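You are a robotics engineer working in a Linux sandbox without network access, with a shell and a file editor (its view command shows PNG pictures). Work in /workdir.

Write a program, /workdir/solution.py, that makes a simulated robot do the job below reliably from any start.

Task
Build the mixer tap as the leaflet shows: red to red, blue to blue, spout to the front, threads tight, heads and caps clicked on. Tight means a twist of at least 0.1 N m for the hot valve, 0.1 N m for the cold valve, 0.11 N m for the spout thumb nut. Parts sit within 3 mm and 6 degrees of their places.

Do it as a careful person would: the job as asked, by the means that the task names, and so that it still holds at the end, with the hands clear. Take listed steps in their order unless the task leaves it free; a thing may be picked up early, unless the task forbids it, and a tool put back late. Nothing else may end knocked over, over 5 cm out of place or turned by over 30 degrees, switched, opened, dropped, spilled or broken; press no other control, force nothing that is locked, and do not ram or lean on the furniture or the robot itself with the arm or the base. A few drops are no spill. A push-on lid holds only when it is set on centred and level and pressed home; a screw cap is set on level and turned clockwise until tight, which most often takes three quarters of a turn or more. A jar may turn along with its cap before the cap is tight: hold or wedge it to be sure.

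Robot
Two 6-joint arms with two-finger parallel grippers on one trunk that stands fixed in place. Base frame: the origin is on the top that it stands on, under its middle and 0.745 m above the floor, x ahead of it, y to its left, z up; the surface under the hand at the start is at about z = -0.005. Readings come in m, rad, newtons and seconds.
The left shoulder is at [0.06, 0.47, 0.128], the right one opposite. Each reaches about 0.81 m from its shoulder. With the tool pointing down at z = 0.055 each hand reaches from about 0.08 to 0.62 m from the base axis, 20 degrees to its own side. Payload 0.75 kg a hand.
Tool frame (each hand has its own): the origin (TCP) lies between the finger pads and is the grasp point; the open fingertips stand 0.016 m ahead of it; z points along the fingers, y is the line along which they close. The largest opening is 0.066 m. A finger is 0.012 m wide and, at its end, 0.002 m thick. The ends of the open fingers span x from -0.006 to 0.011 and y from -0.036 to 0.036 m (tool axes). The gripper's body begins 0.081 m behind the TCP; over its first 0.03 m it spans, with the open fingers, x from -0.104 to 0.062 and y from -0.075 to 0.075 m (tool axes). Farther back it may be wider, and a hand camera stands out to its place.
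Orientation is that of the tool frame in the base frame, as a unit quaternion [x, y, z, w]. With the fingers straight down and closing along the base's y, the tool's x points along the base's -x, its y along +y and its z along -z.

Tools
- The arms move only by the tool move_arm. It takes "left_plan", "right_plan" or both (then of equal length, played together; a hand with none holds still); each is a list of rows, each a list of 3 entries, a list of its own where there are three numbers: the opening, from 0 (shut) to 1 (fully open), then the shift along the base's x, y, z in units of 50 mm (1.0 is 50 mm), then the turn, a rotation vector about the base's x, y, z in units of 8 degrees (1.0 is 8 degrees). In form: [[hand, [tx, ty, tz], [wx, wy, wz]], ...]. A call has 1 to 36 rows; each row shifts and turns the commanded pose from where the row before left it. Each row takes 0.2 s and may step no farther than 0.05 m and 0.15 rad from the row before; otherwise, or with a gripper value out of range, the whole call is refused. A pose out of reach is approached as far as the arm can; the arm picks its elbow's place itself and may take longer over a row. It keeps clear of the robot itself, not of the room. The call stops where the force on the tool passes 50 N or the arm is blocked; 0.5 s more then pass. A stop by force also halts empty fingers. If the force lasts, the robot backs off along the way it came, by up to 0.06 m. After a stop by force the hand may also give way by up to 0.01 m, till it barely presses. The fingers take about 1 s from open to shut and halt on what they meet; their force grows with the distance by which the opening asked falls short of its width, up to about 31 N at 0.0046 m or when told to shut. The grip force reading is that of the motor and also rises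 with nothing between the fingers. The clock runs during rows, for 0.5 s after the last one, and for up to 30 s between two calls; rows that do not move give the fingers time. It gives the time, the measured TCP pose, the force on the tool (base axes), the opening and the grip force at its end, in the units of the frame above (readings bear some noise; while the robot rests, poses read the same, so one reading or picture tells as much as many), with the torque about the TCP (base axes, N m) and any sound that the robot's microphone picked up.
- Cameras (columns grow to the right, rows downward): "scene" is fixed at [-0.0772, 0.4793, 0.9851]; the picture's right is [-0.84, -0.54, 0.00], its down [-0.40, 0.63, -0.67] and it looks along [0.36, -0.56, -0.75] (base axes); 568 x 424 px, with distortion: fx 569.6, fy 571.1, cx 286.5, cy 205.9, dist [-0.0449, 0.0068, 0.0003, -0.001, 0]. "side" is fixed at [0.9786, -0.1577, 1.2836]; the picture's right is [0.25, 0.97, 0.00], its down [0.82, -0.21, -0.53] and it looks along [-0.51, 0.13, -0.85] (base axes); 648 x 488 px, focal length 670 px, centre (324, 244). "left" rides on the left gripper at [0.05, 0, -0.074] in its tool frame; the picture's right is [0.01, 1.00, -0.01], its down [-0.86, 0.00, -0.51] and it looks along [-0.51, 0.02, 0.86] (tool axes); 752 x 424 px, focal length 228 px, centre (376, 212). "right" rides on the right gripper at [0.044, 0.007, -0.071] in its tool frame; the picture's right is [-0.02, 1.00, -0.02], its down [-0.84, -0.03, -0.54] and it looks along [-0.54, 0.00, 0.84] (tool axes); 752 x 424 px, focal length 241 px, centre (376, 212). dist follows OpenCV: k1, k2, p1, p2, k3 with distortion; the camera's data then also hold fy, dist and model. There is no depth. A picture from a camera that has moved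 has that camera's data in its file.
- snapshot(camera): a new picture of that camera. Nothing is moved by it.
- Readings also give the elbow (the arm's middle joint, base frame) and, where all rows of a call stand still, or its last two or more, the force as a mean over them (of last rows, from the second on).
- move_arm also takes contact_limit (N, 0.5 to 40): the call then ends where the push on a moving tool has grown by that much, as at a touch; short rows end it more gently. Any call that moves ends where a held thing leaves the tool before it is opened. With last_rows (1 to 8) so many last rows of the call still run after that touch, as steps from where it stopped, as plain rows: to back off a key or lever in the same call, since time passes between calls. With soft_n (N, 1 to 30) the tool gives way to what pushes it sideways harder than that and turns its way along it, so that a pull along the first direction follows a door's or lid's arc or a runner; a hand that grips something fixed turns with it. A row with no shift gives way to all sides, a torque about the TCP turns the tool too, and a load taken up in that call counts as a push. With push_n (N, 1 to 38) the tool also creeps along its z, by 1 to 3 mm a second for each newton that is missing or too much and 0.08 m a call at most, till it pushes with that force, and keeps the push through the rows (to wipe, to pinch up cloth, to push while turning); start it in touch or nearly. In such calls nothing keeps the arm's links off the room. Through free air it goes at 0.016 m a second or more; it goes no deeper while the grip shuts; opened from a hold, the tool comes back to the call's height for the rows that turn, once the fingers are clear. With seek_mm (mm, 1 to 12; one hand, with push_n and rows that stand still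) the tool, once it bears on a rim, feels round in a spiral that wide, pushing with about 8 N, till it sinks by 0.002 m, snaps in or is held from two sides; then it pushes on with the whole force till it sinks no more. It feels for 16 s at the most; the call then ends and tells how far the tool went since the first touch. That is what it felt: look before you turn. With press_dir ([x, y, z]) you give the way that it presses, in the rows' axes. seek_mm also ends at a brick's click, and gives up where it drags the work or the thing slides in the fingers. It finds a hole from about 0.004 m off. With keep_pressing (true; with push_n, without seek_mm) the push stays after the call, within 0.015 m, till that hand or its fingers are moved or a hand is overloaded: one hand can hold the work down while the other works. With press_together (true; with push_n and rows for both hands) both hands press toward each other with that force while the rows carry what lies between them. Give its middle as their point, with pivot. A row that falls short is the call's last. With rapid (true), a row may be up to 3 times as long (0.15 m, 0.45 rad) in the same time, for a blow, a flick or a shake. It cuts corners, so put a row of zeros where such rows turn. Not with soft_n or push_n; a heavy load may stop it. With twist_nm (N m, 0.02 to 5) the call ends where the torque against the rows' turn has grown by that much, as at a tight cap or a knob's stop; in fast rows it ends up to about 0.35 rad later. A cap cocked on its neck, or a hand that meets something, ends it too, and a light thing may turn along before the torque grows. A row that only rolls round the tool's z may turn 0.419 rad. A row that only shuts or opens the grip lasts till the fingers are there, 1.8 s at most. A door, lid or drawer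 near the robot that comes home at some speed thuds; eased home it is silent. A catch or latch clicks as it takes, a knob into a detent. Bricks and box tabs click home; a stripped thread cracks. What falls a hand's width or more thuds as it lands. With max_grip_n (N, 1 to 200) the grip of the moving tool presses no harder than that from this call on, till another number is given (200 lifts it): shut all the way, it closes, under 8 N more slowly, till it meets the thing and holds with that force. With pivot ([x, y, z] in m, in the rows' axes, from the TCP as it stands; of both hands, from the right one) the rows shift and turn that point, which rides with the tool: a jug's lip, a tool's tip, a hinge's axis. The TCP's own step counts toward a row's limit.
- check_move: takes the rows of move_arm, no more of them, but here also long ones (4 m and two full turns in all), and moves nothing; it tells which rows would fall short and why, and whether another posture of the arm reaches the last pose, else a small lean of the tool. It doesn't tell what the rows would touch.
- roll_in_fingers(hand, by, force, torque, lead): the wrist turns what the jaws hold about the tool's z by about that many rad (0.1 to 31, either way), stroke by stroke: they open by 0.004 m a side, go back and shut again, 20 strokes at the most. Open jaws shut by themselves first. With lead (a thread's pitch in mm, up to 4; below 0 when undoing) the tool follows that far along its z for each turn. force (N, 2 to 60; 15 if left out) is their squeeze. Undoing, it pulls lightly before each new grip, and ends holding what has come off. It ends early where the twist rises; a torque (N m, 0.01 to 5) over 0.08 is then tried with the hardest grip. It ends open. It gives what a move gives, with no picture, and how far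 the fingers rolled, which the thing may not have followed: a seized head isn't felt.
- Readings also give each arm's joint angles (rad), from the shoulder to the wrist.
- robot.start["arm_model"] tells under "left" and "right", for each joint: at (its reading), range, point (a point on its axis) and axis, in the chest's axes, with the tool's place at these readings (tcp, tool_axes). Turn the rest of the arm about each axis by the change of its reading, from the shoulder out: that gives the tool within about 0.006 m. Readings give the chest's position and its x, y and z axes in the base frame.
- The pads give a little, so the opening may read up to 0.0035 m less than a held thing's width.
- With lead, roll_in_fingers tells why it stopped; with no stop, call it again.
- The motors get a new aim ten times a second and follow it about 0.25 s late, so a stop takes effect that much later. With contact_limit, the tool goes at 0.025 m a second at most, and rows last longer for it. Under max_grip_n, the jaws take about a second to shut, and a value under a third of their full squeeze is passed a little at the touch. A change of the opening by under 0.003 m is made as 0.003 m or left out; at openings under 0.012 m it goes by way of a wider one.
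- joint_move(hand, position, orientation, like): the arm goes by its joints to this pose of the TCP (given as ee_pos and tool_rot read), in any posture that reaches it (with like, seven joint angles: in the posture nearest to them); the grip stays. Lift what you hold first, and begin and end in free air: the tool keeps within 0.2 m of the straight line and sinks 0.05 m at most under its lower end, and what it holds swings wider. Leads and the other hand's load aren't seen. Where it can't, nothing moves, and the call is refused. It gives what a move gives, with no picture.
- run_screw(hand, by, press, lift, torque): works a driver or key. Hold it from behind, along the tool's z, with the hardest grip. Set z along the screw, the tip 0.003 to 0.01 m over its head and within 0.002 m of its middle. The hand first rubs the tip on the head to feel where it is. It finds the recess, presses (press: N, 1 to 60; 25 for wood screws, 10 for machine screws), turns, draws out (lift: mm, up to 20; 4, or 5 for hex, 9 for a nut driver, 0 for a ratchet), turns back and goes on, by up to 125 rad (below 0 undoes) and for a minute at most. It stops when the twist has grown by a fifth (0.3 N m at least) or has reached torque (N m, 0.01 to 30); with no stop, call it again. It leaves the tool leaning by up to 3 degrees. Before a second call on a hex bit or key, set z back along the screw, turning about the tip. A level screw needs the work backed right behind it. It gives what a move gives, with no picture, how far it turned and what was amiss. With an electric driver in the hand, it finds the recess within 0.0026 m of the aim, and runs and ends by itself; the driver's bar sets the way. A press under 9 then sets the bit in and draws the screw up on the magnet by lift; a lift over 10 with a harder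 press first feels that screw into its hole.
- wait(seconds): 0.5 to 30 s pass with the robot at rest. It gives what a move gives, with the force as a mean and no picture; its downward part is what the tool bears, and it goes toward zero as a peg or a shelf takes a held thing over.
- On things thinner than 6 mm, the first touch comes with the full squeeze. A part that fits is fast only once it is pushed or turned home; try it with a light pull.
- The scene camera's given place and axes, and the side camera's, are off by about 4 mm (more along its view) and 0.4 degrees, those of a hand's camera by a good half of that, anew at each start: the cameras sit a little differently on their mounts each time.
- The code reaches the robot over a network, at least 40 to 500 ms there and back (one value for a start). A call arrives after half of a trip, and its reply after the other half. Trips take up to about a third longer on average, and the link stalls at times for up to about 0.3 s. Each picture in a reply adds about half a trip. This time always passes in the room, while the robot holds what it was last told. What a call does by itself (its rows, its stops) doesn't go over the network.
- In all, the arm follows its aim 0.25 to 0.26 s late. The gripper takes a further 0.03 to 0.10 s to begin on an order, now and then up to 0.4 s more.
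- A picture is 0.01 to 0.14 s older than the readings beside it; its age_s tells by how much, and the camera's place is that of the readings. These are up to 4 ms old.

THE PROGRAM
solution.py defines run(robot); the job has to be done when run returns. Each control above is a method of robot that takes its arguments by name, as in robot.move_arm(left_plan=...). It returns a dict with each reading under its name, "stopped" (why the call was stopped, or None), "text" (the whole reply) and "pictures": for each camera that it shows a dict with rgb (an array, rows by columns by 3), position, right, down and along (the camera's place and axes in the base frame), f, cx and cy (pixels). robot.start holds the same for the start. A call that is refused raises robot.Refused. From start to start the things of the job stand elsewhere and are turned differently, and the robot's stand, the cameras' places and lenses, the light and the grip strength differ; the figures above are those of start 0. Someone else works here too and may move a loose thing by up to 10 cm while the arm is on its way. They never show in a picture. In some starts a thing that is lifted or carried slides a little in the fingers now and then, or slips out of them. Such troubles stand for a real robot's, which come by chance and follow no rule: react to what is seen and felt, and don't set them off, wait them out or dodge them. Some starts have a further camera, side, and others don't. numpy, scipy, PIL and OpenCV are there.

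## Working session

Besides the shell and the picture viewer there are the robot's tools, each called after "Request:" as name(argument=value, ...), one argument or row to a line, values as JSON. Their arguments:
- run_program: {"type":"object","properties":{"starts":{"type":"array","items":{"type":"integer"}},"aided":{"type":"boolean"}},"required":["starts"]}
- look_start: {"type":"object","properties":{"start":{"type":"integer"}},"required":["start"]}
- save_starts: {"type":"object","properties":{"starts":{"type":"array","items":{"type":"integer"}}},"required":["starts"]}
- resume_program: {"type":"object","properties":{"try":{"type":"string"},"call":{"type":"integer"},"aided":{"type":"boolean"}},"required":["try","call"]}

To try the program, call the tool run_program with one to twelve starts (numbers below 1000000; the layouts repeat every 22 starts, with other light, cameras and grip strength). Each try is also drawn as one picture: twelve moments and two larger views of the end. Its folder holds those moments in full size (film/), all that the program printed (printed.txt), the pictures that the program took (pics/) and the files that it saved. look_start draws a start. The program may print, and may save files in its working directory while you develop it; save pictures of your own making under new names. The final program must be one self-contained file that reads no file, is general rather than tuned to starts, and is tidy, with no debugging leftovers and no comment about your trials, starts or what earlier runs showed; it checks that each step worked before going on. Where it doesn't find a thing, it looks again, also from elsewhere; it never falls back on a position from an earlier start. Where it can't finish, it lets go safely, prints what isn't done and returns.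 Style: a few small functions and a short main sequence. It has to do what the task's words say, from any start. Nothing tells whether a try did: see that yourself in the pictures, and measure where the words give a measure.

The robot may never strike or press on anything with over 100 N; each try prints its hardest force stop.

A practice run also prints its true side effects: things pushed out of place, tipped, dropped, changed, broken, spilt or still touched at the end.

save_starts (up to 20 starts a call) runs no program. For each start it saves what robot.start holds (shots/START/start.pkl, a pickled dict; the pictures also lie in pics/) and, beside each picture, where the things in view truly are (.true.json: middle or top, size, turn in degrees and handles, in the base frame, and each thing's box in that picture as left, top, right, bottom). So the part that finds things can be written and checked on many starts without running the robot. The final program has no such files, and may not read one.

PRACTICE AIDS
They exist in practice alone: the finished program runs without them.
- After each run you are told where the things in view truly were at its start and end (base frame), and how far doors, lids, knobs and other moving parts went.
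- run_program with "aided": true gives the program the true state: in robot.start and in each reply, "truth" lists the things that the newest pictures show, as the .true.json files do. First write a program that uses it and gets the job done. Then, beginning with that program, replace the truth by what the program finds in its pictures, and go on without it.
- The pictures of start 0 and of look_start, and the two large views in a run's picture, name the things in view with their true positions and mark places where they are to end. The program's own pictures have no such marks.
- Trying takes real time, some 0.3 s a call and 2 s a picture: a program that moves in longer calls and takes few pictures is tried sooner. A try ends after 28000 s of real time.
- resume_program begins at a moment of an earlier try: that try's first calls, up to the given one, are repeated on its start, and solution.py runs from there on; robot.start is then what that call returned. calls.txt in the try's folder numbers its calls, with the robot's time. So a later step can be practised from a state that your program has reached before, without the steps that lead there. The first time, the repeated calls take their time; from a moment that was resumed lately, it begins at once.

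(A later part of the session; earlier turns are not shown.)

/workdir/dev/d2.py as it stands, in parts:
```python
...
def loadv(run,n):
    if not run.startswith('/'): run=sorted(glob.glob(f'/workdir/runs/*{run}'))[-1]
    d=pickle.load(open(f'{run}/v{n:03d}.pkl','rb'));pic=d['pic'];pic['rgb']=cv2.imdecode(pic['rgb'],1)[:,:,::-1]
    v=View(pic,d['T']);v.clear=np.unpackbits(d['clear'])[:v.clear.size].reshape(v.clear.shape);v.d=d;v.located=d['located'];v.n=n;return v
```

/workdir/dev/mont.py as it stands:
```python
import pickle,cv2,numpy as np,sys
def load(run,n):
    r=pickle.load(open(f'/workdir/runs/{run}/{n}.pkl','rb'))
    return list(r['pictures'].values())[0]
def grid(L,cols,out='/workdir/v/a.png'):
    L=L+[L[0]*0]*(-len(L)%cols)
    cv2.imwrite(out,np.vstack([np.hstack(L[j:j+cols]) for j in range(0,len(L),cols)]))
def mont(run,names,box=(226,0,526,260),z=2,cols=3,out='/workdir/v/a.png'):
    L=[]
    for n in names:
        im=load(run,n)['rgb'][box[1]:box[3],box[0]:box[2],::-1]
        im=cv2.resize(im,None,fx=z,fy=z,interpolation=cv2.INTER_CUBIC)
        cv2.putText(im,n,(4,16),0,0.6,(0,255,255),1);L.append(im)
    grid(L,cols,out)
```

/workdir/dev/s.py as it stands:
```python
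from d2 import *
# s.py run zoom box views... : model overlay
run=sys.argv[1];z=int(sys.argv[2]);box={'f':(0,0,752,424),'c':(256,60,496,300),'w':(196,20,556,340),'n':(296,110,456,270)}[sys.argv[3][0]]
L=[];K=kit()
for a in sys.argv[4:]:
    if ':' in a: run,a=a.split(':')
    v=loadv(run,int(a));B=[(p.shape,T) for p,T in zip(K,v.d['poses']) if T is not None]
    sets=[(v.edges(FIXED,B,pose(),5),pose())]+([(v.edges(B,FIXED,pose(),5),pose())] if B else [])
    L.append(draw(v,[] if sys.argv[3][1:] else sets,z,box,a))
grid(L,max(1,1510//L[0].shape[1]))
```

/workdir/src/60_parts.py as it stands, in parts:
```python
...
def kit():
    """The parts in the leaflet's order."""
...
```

```bash
cd /workdir && grep -v "sight\| look " runs/020_start6/log.txt | sed 's/; the commanded.*//' | cut -c1-200 | awk '!/roll q5/ || ++n>20'; cd dev; python s.py 020_start6 3 n 9 10 11 12 13 14
```

```text
  33    38s PLAN hot seal [-100.0 100.0 8.0 lean 0.0 to 0] cost 0.8 right hand [-2.5 0.0 1.5 lean 0.0 to 180] q [ 1.4  0.6  1.3  0.   1.2 -0.3] 1.8s
  43    62s   creep 0.0 -0.0 7.2 | -0.2 -0.2 5.0 | -0.2 -0.0 2.5 | -0.4 -0.0 0.3
  44    63s   grip 34.5 {'max_grip_n': 200} -> 37.8 22.0 tool [-100.   102.1    6.4] scale 1.023
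  47    67s    ! move_arm stopped in row 3 (right hand): the held thing left the tool
  49    70s    ! move_arm stopped in row 2 (right hand): the held thing left the tool
  52    75s   inspect [-2.1 0.0 1.9 lean 0.5 to -168] -> [-2.1 0.0 1.9 lean 0.5 to -168] q 0.07 open 35.2 at [-99.5 99.1 48.0 lean 0.2 to 84]
  52    75s TROUBLE it left the fingers
  52    75s   TRUE valve seal [-99.6 101.    9.7] foot 7.7 tilt 0 yaw 98.0 {}
  52    75s   TRUE valve seal [-101.1 -100.5    9.7] foot 7.7 tilt 0 yaw -74.0 {}
  53    76s   grip 66.0 {} -> 66.0 0.0 tool [-99.4 101.1  46.3] scale 1.023
  53    76s PLAN cold seal [-100.0 -100.0 8.0 lean 0.0 to 0] cost 0.8 right hand [-2.5 0.0 1.5 lean 0.0 to 180] q [1.3 0.  2.2 0.  0.8 0.3] 1.4s
  63    89s   creep 0.1 0.9 8.0 | -0.4 0.0 5.8 | -0.1 0.9 2.9 | -0.7 -0.6 -0.3
  64    91s   grip 34.5 {'max_grip_n': 200} -> 37.8 21.0 tool [-99.1 -99.4   6.1] scale 1.024
  67    94s    ! move_arm stopped in row 3 (right hand): the held thing left the tool
  71   101s   inspect [-1.9 -0.0 1.8 lean 0.2 to 131] -> [-1.9 -0.0 1.8 lean 0.2 to 131] q 0.08 open 34.4 at [-100.0 -100.9 53.6 lean 0.4 to 168]
  71   101s TROUBLE it left the fingers
  71   101s   TRUE valve seal [-99.6 101.    9.7] foot 7.7 tilt 0 yaw 98.0 {}
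  71   101s   TRUE valve seal [-121.4  -88.6   10.6] foot 8.7 tilt 28 yaw -80.0 {}
  72   102s   grip 66.0 {} -> 66.0 0.1 tool [-97.7 -99.7  52.5] scale 1.024
  72   102s PLAN cold valve [10.0 -342.1 9.2 lean 106.1 to -161] cost 4.1 right hand [23.0 0.0 6.0 lean 90.0 to 180] q [ 0.1 -0.4  2.7  0.2  0.5 -0.5] 1.3s
  81   114s   creep -0.0 1.5 8.0 | 0.3 0.4 5.6 | 0.4 0.2 3.2 | -0.2 0.2 -0.6
  82   116s   grip 21.7 {'max_grip_n': 200} -> 29.8 32.4 tool [  -9.1 -348.6   -3.3] scale 1.024
  84   118s   inspect [23.1 -0.3 6.7 lean 89.7 to 179] -> [22.6 -0.1 6.4 lean 89.6 to 179] q 0.57 open 29.8 at [10.8 -343.8 56.1 lean 106.0 to -164]
  89   124s   inspect [22.6 -0.1 6.4 lean 89.6 to 179] -> [22.4 0.0 7.0 lean 90.0 to 180] q 0.53 open 29.8 at [-0.5 -89.3 130.6 lean 0.9 to 24]
  91   127s   creep -0.6 0.2 2.4 | -0.7 -0.0 -0.8
  92   127s   inspect [22.4 0.0 7.0 lean 90.0 to 180] -> [22.3 0.1 7.3 lean 90.3 to 180] q 0.53 open 29.8 at [-0.5 -90.0 102.3 lean 1.0 to 44]
  94   130s   creep -0.5 -0.0 4.3 | -0.8 -0.2 4.9 | -1.5 1.0 5.4
  97   134s   sink 0.0 0.0 19.9 | -0.8 0.6 20.8 | -2.1 1.1 21.2 | -1.8 1.5 20.6
  98   134s   TRUE hot valve [-159.8  210.6    0.9] foot -29.0 tilt 105 yaw 172.0 {}
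  98   134s   TRUE cold valve [ -3.3 -87.2 132.9] foot 103.1 tilt 3 yaw 157.0 {}
  99   135s   grip 45.8 {} -> 45.8 0.1 tool [  4.6 -86.5 125.8] scale 1.024
 101   136s   TRUE hot valve [-159.8  210.6    0.9] foot -29.0 tilt 105 yaw 172.0 {}
 101   136s   TRUE cold valve [ -2.6 -81.4 118.2] foot 88.4 tilt 22 yaw 158.0 {}
 110   148s   creep 0.8 -1.0 6.3 | 0.8 -0.6 2.8 | -0.1 0.1 0.1
 111   151s   grip 0.0 {'max_grip_n': 8} -> 29.9 5.3 tool [ -0.9 -89.8 107.2] scale 1.024
 126   169s   TRUE cold valve [ -0.7 -90.4 116.3] foot 86.4 tilt 0 yaw -58.0 {}
 127   170s   grip 46.0 {} -> 46.4 0.1 tool [ -1.4 -89.8 105.9] scale 1.024
 132   182s   creep -0.2 -0.6 6.4 | -0.1 -0.6 3.2 | 0.1 -0.3 0.3
 133   184s   grip 0.0 {'max_grip_n': 8} -> 26.2 9.7 tool [ -0.6 -90.2 107.2] scale 1.024
 140   192s roll q5 -0.10 d 7 0.07 open 26.2 9.7 [  0.6 -89.6 107.3]
 141   194s roll q5 0.20 d 10 0.11 open 26.2 9.7 [  0.7 -89.8 107.2]
 142   195s roll q5 0.50 d 12 0.1 open 26.2 10.2 [  0.7 -90.1 107. ]
 143   196s roll q5 0.81 d 6 0.11 open 26.3 9.5 [  0.3 -90.4 107.1]
 144   197s roll q5 1.10 d 10 0.16 open 26.3 9.7 [  0.5 -90.7 107. ]
 145   198s roll q5 1.40 d 10 0.11 open 26.3 9.7 [  0.4 -90.9 106.8]
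 146   200s roll q5 1.70 d 8 0.14 open 26.3 9.6 [  0.5 -91.2 106.7]
 147   201s roll q5 2.00 d 11 0.09 open 26.3 9.4 [  0.3 -91.2 106.6]
 148   201s   TRUE cold valve [ -0.7 -90.4 115.3] foot 85.5 tilt 0 yaw 62.0 {}
 149   202s   grip 46.0 {} -> 46.2 0.2 tool [ -1.4 -90.3 106.8] scale 1.024
 155   215s   creep 0.4 0.6 7.4 | 0.2 0.6 4.8 | 0.2 -0.2 1.5 | 0.1 -0.4 0.4
 156   218s   grip 0.0 {'max_grip_n': 8} -> 26.3 8.1 tool [  0.5 -90.7 108.5] scale 1.024
 157   219s roll q5 -1.90 d 13 0.12 open 26.3 8.8 [  0.5 -90.8 108.4]
 158   220s roll q5 -1.60 d 11 0.11 open 26.3 8.1 [  0.4 -90.7 108.1]
 159   221s roll q5 -1.31 d 15 0.11 open 26.3 8.5 [  0.3 -90.8 108. ]
 160   222s roll q5 -1.00 d 7 0.16 open 26.3 8.9 [  0.2 -90.9 107.9]
 161   224s roll q5 -0.70 d 9 0.15 open 26.3 8.3 [  0.1 -90.9 107.9]
 162   225s roll q5 -0.40 d 9 0.13 open 26.3 8.8 [ -0.1 -90.8 107.8]
 163   226s roll q5 -0.10 d 8 0.11 open 26.3 8.6 [ -0.1 -90.8 107.7]
 164   228s roll q5 0.20 d 12 0.12 open 26.3 8.5 [ -0.2 -90.7 107.6]
 165   229s roll q5 0.50 d 13 0.16 open 26.3 8.1 [ -0.3 -90.6 107.5]
 166   230s roll q5 0.80 d 11 0.14 open 26.3 8.4 [ -0.4 -90.4 107.5]
 167   231s roll q5 1.10 d 9 0.12 open 26.3 8.0 [ -0.4 -90.3 107.4]
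 168   232s roll q5 1.40 d 11 0.08 open 26.3 8.3 [ -0.3 -90.2 107.4]
 169   234s roll q5 1.70 d 13 0.13 open 26.3 8.0 [ -0.3 -90.1 107.3]
 170   235s roll q5 2.00 d 12 0.13 open 26.3 8.2 [ -0.2 -90.2 107.2]
 171   235s   TRUE cold valve [ -0.5 -89.5 114.3] foot 84.5 tilt 0 yaw -178.0 {}
 172   236s   grip 46.0 {} -> 46.3 0.0 tool [ -0.7 -89.6 106.7] scale 1.024
 177   248s   creep 0.7 -0.8 6.0 | 0.1 -0.4 2.7 | 0.6 0.4 0.1
 178   250s   grip 0.0 {'max_grip_n': 16} -> 26.0 15.7 tool [  0.  -90.2 108.1] scale 1.024
 179   251s roll q5 -1.91 d 7 0.14 open 26.0 15.7 [  0.  -90.1 108. ]
 180   252s roll q5 -1.61 d 9 0.11 open 26.0 15.3 [  0.  -90.1 108. ]
 181   253s roll q5 -1.31 d 10 0.11 open 26.0 16.2 [  0.1 -90.  107.9]
 182   254s roll q5 -1.01 d 9 0.13 open 26.0 15.4 [  0.1 -90.  107.8]
 183   256s roll q5 -0.71 d 5 0.13 open 26.0 15.8 [  0.3 -89.9 107.7]
 184   256s   TRUE cold valve [ -0.7 -90.4 114.3] foot 84.5 tilt 0 yaw 97.0 {}
 185   257s   grip 46.0 {} -> 46.0 0.1 tool [ -0.9 -89.5 107.9] scale 1.024
 190   264s   creep -0.0 0.6 6.3 | 0.0 0.8 3.1 | 0.2 -0.4 0.2
 191   266s   grip 0.0 {'max_grip_n': 200} -> 29.4 32.6 tool [  0.2 -90.3 108.6] scale 1.024
 192   267s roll q5 -1.92 d 9 0.1 open 29.4 32.9 [  0.2 -90.3 108.5]
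 193   268s roll q5 -1.62 d 13 0.16 open 29.4 33.2 [  0.2 -90.3 108.4]
 194   269s roll q5 -1.32 d 12 0.16 open 29.4 32.9 [  0.2 -90.3 108.4]
 195   270s roll q5 -1.02 d 16 0.15 open 29.4 33.0 [  0.2 -90.3 108.3]
 196   272s roll q5 -0.72 d 12 0.14 open 29.4 32.8 [  0.2 -90.3 108.3]
 197   272s   TRUE cold valve [ -0.7 -90.4 113.4] foot 83.5 tilt 0 yaw 12.0 {}
 198   273s   grip 46.0 {} -> 46.4 0.0 tool [ -0.3 -90.6 108.5] scale 1.024
 199   276s END real 406 s, cpu 20 s
```

View /workdir/v/a.png

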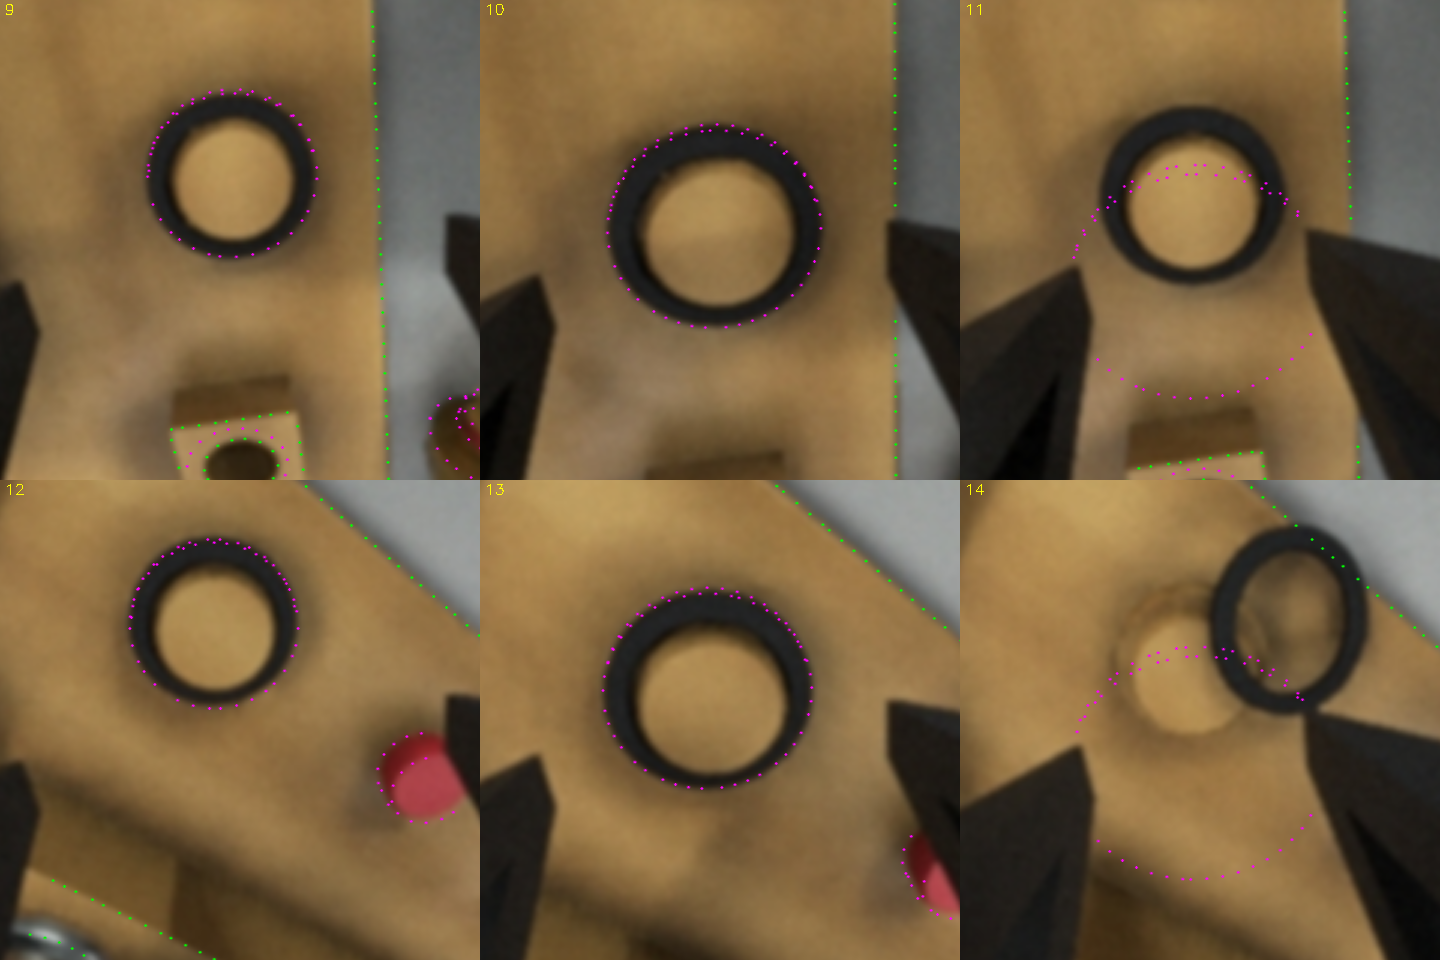

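```bash
cd /workdir/dev; ls ../runs/020_start6/film; python - <<'E'
from d2 import *
v=loadv('020_start6',20);d=v.d;print(d['tool'],d['q'])
for p,T in zip(kit(),d['poses']): print(p.name,None if T is None else T[:3,3])
E
python s.py 020_start6 1 f 19 20
```

```text
00_0s.png
01_17s.png
02_35s.png
03_62s.png
04_79s.png
05_97s.png
06_123s.png
07_147s.png
08_178s.png
09_210s.png
10_246s.png
11_276s.png
[[ -0.01   0.01   1.     4.31]
 [  0.02  -1.     0.01 -87.  ]
 [  1.     0.02   0.01 126.51]
 [  0.     0.     0.     1.  ]] [ 1.65  0.29  2.33 -1.58  1.54 -0.58]
hot seal None
cold seal None
hot valve [-166.19  181.93    7.96]
cold valve None
hot shroud [  84.64 -155.64   -0.72]
cold shroud [103.51 225.34  -0.43]
hot head [ 81.3  150.99  -0.05]
cold head [ -34.8  -162.59   -0.59]
hot cap [-99.59 -31.73   0.96]
cold cap [-103.95   41.73    1.2 ]
bearing [ -50. -262.    8.]
spout [100.  64.   0.]
thumb nut [-89. 180.   0.]
```

View /workdir/runs/020_start6/film.png

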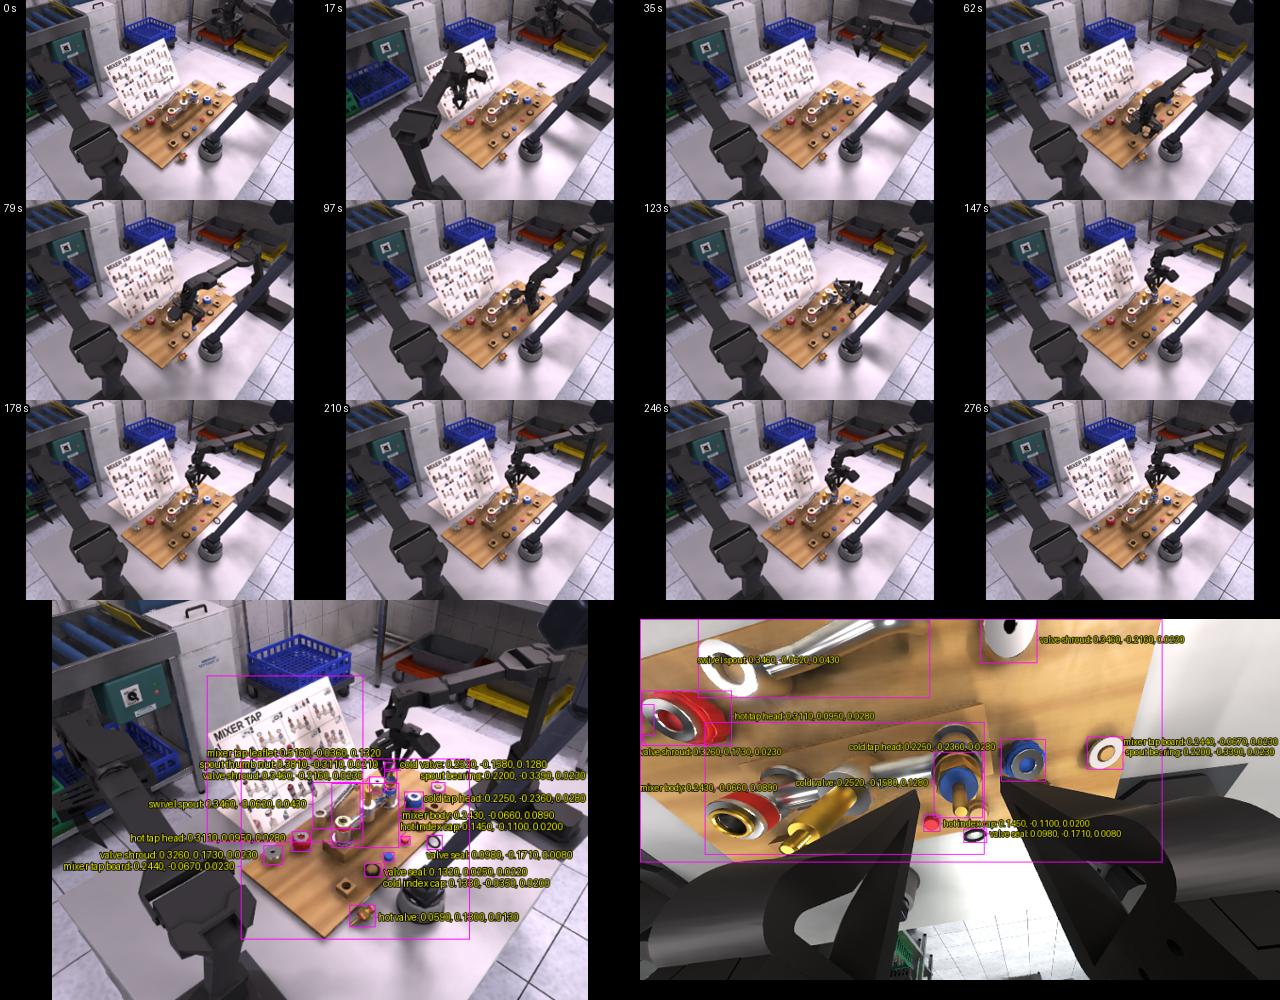

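```bash
cd /workdir && ls && cat mk.sh && wc -l src/* dev/* && cat src/10_geometry.py src/20_shapes.py
```

```text
__pycache__
dev
mk.sh
pics
runs
shots
solution.py
src
start0
v
#!/bin/sh
# mk.sh [experiment] : builds solution.py with the practice hooks
cd /workdir; cat src/[1-9]*.py $1 dev/debug.py > solution.py; python -m py_compile solution.py
      80 src/10_geometry.py
     130 src/20_shapes.py
     148 src/30_view.py
     227 src/40_arm.py
      70 src/50_bench.py
     121 src/60_parts.py
     136 src/70_work.py
      30 dev/ba.py
    9206 dev/c1.pkl
      36 dev/c1.py
      21 dev/c2.py
      20 dev/d1.py
      18 dev/d2.py
      88 dev/debug.py
      18 dev/e1.py
      26 dev/e2.py
      32 dev/e3.py
      22 dev/e4.py
      20 dev/e5.py
      16 dev/f1.py
      38 dev/f2.py
      17 dev/k1.py
      32 dev/kin.py
      33 dev/lib0.py
      23 dev/lib1.py
      35 dev/m1.py
  157305 dev/m2.pkl
      52 dev/m2.py
      23 dev/m3.py
       8 dev/m4.py
      62 dev/meas.py
      14 dev/mont.py
      10 dev/s.py
      13 dev/t2.py
       6 dev/t3.py
      20 dev/t4.py
       3 dev/t5.py
      16 dev/t6.py
      10 dev/t7.py
      13 dev/t8.py
      15 dev/t9.py
      23 dev/tab.py
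      13 dev/x1.py
      22 dev/x2.py
      27 dev/x3.py
  168298 total
"""Builds the mixer tap in the leaflet's order.

Lengths are in mm. The work is planned in the board's frame (origin on its top, x away from the
robot) at the kit's nominal size; every hand picture ties the soft arms to that frame anew.
"""
from dataclasses import dataclass, field
from itertools import product

import cv2
import numpy as np
from numpy.linalg import inv, norm
from scipy.spatial.transform import Rotation

DEG = np.pi / 180
X, Y, Z = np.eye(3)
RANDOM = np.random.default_rng(0)


class Trouble(Exception):
    """A step did not work."""


# ---------------------------------------------------------------- poses

def pose(place=(0, 0, 0), turn=(0, 0, 0)):
    T = np.eye(4)
    T[:3, :3] = cv2.Rodrigues(np.array(turn, float))[0]
    T[:3, 3] = place
    return T


def spin(axis, angle):
    return pose(turn=axis * angle)


def apply(T, points):
    shift = T[:3, 3] if T.ndim == 2 else T[:, None, :3, 3]
    return points @ np.swapaxes(T[..., :3, :3], -1, -2) + shift


def twist(T):
    return np.r_[T[:3, 3], Rotation.from_matrix(T[:3, :3]).as_rotvec()]


def poses_of(twists):
    T = np.tile(np.eye(4), (len(twists), 1, 1))
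    T[:, :3, :3], T[:, :3, 3] = Rotation.from_rotvec(twists[:, 3:]).as_matrix(), twists[:, :3]
    return T


def slopes(function, x):
    """How the pose function(x) shifts and turns in its own frame with each entry of x."""
    back = inv(function(x))
    return np.array([twist(back @ function(x + step)) for step in np.eye(len(x)) * 1e-5]).T / 1e-5


def doubt(T, shifts, turns):
    """The covariance of the pose T in its own frame, from mm and degrees along the outer frame's axes."""
    axes = np.kron(np.eye(2), T[:3, :3])
    return axes.T @ np.diag(np.r_[shifts, np.radians(turns)] ** 2) @ axes


def lean(T):
    return np.arccos(np.clip(T[2, 2], -1, 1))


def heading(T):
    return np.arctan2(T[1, 0] - T[0, 1], T[0, 0] + T[1, 1])


def wrap(angle, period=2 * np.pi):
    return (angle + period / 2) % period - period / 2


def kalman(x, P, H, surprise, information):
    gain = P @ H.T @ information @ inv(np.eye(len(H)) + H @ P @ H.T @ information)
    P = P - gain @ H @ P
    return x + gain @ surprise, (P + P.T) / 2


# ---------------------------------------------------------------- shapes

# How the log of red, green and blue differs between the inside and the outside of an edge.
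ANY, WARM, COOL = (0, 0, 0), (1, 0, -1), (-1, 0, 1)
RED, BLUE, GOLD, DARK = (0.75, -1.15, 0.4), (-0.6, 0, 0.6), (0, 1.2, -1.2), (-0.2, -0.2, -0.2)
RING = np.array([(np.cos(angle), np.sin(angle), 0) for angle in np.arange(0, 360, 4) * DEG])


@dataclass
class Shape:
    solids: list = field(default_factory=list)  # cylinders: radius, foot, top, cue of the outline or None
    rims: list = field(default_factory=list)    # circles: radius, height, cue[, inside lies below (1) or above (-1)]
    boxes: list = field(default_factory=list)   # lowest corner, highest corner, cue of the top's edge or None
    lines: list = field(default_factory=list)   # start, end, way to the outside, cue


def port_shape(colour):
    return Shape([(25, 34, 40.5, None), (19, 40, 94.3, None), (19.15, 78.6, 90, colour), (13.7, 94, 97.2, None)],
                 [(24.8, 40.6, ANY), (19.15, 78.6, colour, -1), (19.15, 90, colour, 1), (13.7, 97.1, GOLD)])


def valve_shape(colour):
    return Shape([(7.5, 0, 2, None), (9.2, 1.5, 14, ANY), (9.5, 2.3, 8.2, colour), (16.2, 14, 17, ANY),
                  (15, 17, 30, None), (11.5, 30, 33, colour), (3.7, 33, 59, ANY)],
                 [(8, 0, ANY, -1), (9.5, 2.3, colour, -1), (9.5, 8.2, colour, 1), (16.2, 14, ANY),
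                  (11.5, 33, colour, 1), (3, 59.5, ANY, 1)])


def head_shape(colour):
    return Shape([(23, 0, 20, colour), (21, 20, 26, None), (18, 26, 32, None)], [(18, 32, ANY), (8.2, 32, colour)])


def cap_shape(colour):
    return Shape([(7, 0, 4, None), (11, 4, 14, colour)], [(10, 15, colour), (11, 4, colour)])


def finger_shape(opening):
    """The outline of both fingers, in the frame of their tips."""
    lines = [((15.1, 18.2, -37.1), (8, 2.95, -2), (1, 0.3, 0.3)), ((6, 0.25, 0.1), (-0.5, 0.25, 0), (0, -1, 0.3)),
             ((-3.4, 0.55, -3), (-15.9, 4, -37.1), (-0.3, -1, 0))]
    return Shape(lines=[((a + Y * opening / 2) * side, (b + Y * opening / 2) * side, np.multiply(out, side), DARK)
                        for a, b, out in lines for side in ((1, 1, 1), (1, -1, 1))])


BOARD = Shape(boxes=[((-135, -300, -12), (135, 300, 0), WARM), ((-35, -125, 0), (35, 125, 34), ANY),
                     ((-10, -90, 56), (10, 90, 80), None)])
BLOCK = Shape(rims=[(10.3, 18.2, DARK)], boxes=[((-17, -17, 0), (17, 17, 18.2), ANY)])
POST = Shape([(19.5, 48, 89.6, None), (8.4, 89.6, 134, GOLD), (3, 134, 146, None)], [(19.4, 89.6, ANY), (8.4, 134, ANY)])
SEAL = Shape([(18.8, 0, 4, None)], [(18.8, 4, DARK), (18.8, 0, DARK)])
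BEARING = Shape([(19.1, 0, 5, None)], [(19.1, 5, ANY), (9.9, 5, ANY), (19.1, 0, ANY)])
SHROUD = Shape([(21.5, 0, 22, None)], [(21.5, 22, ANY), (4.7, 22, ANY)])
NUT = Shape([(16.5, 0, 14, None), (14.5, 14, 18, None)], [(14, 18, ANY)])
SPOUT = Shape([(18.2, 0, 39, None)], [(18.2, 39, ANY), (9.3, 39, ANY)], [((-155, -9, 10), (-19, 9, 65), None)])
ROOM = Shape(boxes=[((-2000, -2000, -200), (2000, 2000, -12), None)]
             + [((165 + 0.68 * z, -225, -12), (370, 225, z), None) for z in range(0, 270, 20)])
MAST = Shape([(50, 0, 55, None), (38, 55, 115, None), (18, 115, 400, None)])
PEDESTAL = Shape([(65, 0, 85, None), (50, 85, 170, None)], boxes=[((-200, -102, -20), (102, 102, 5), None)])
FIXED = [(BOARD, pose()), (POST, pose()), (port_shape(RED), pose(Y * 90)), (port_shape(BLUE), pose(Y * -90)),
         (BLOCK, pose((-90, 180, 0))), (BLOCK, pose((-90, -180, 0)))]


def contour(shape, eye):
    """Rows of point, step along the edge, way to the outside and cue, in the shape's frame."""
    lines, rows = list(shape.lines), []
    for radius, height, cue, *side in shape.rims:
        rows.append((RING * radius + Z * height, RING[:, [1, 0, 2]] * (-1, 1, 0) * radius * 4 * DEG,
                     Z * side[0] if side else RING, cue))
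    for (radius, foot, top, cue), side in product(shape.solids, (-1, 1)):
        if cue and norm(eye[:2]) > radius:
            way = spin(Z, np.arctan2(eye[1], eye[0]) + side * np.arccos(radius / norm(eye[:2])))[:3, 0]
            lines.append((way * radius + Z * foot, way * radius + Z * top, way, cue))
    for (x, y, _), (far_x, far_y, top), cue in shape.boxes:
        if cue:
            corners = np.array([(x, y, top), (far_x, y, top), (far_x, far_y, top), (x, far_y, top)])
            lines += zip(corners, np.roll(corners, 1, 0), (-X, -Y, X, Y), [cue] * 4)
    for start, end, outside, cue in lines:
        count = int(norm(np.subtract(end, start)) / 1.5) + 1
        step = np.subtract(end, start) / count
        rows.append((start + (np.arange(count)[:, None] + 0.5) * step, step, outside, cue))
    return np.vstack([np.hstack(np.broadcast_arrays(*row)) for row in rows])


def hidden(points, eye, bodies):
    """Which points lie behind one of the bodies (pairs of shape and pose)."""
    behind = np.zeros(len(points), bool)
    for shape, T in bodies:
        start = apply(inv(T), points)
        ray = apply(inv(T), eye) - start + 1e-9
        nearest = -(start[:, :2] * ray[:, :2]).sum(1) / (ray[:, :2] ** 2).sum(1)
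        for radius, foot, top, _ in shape.solids:
            first, last = np.sort(np.clip((np.array([[foot + 0.2], [top - 0.2]]) - start[:, 2]) / ray[:, 2], 0, 1), 0)
            passing = start[:, :2] + np.clip(nearest, first, last)[:, None] * ray[:, :2]
            behind |= (last > first) & (norm(passing, axis=1) < radius - 0.3)
        for low, high, _ in shape.boxes:
            first, last = np.sort([(np.add(low, 0.3) - start) / ray, (np.add(high, -0.3) - start) / ray], 0)
            behind |= last.min(1).clip(0, 1) > first.max(1).clip(0, 1)
    return behind


def distance(points, bodies):
    """How far each point lies from the nearest of the bodies; below zero inside one."""
    nearest = np.full(points.shape[:-1], np.inf)
    for shape, T in bodies:
        local = apply(inv(T), points)
        out, up = np.hypot(local[..., 0], local[..., 1]), local[..., 2]
        gaps = [np.stack([out - radius, np.maximum(foot - up, up - top)]) for radius, foot, top, _ in shape.solids]
        gaps += [np.moveaxis(np.maximum(low - local, local - high), -1, 0) for low, high, _ in shape.boxes]
        for gap in gaps:
            nearest = np.minimum(nearest, np.sqrt((gap.clip(0) ** 2).sum(0)) + np.minimum(gap.max(0), 0))
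    return nearest


def skin(shape):
    """Points that span the shape."""
    rings = [RING[::6] * radius + Z * height for radius, foot, top, _ in shape.solids for height in (foot, top)]
    return np.vstack(rings + [list(product(*zip(low, high))) for low, high, _ in shape.boxes])


def floor(points):
    """The height of the board or the table under each point."""
    return np.where((np.abs(points[..., :2]) < (135, 300)).all(-1), 0, -12)


def resting(shape, T):
    """The pose (or poses) T, let down till the shape touches the floor."""
    points, T = apply(T, skin(shape)), T.copy()
    T[..., 2, 3] += (floor(points) - points[..., 2]).max(-1)
    return T
```

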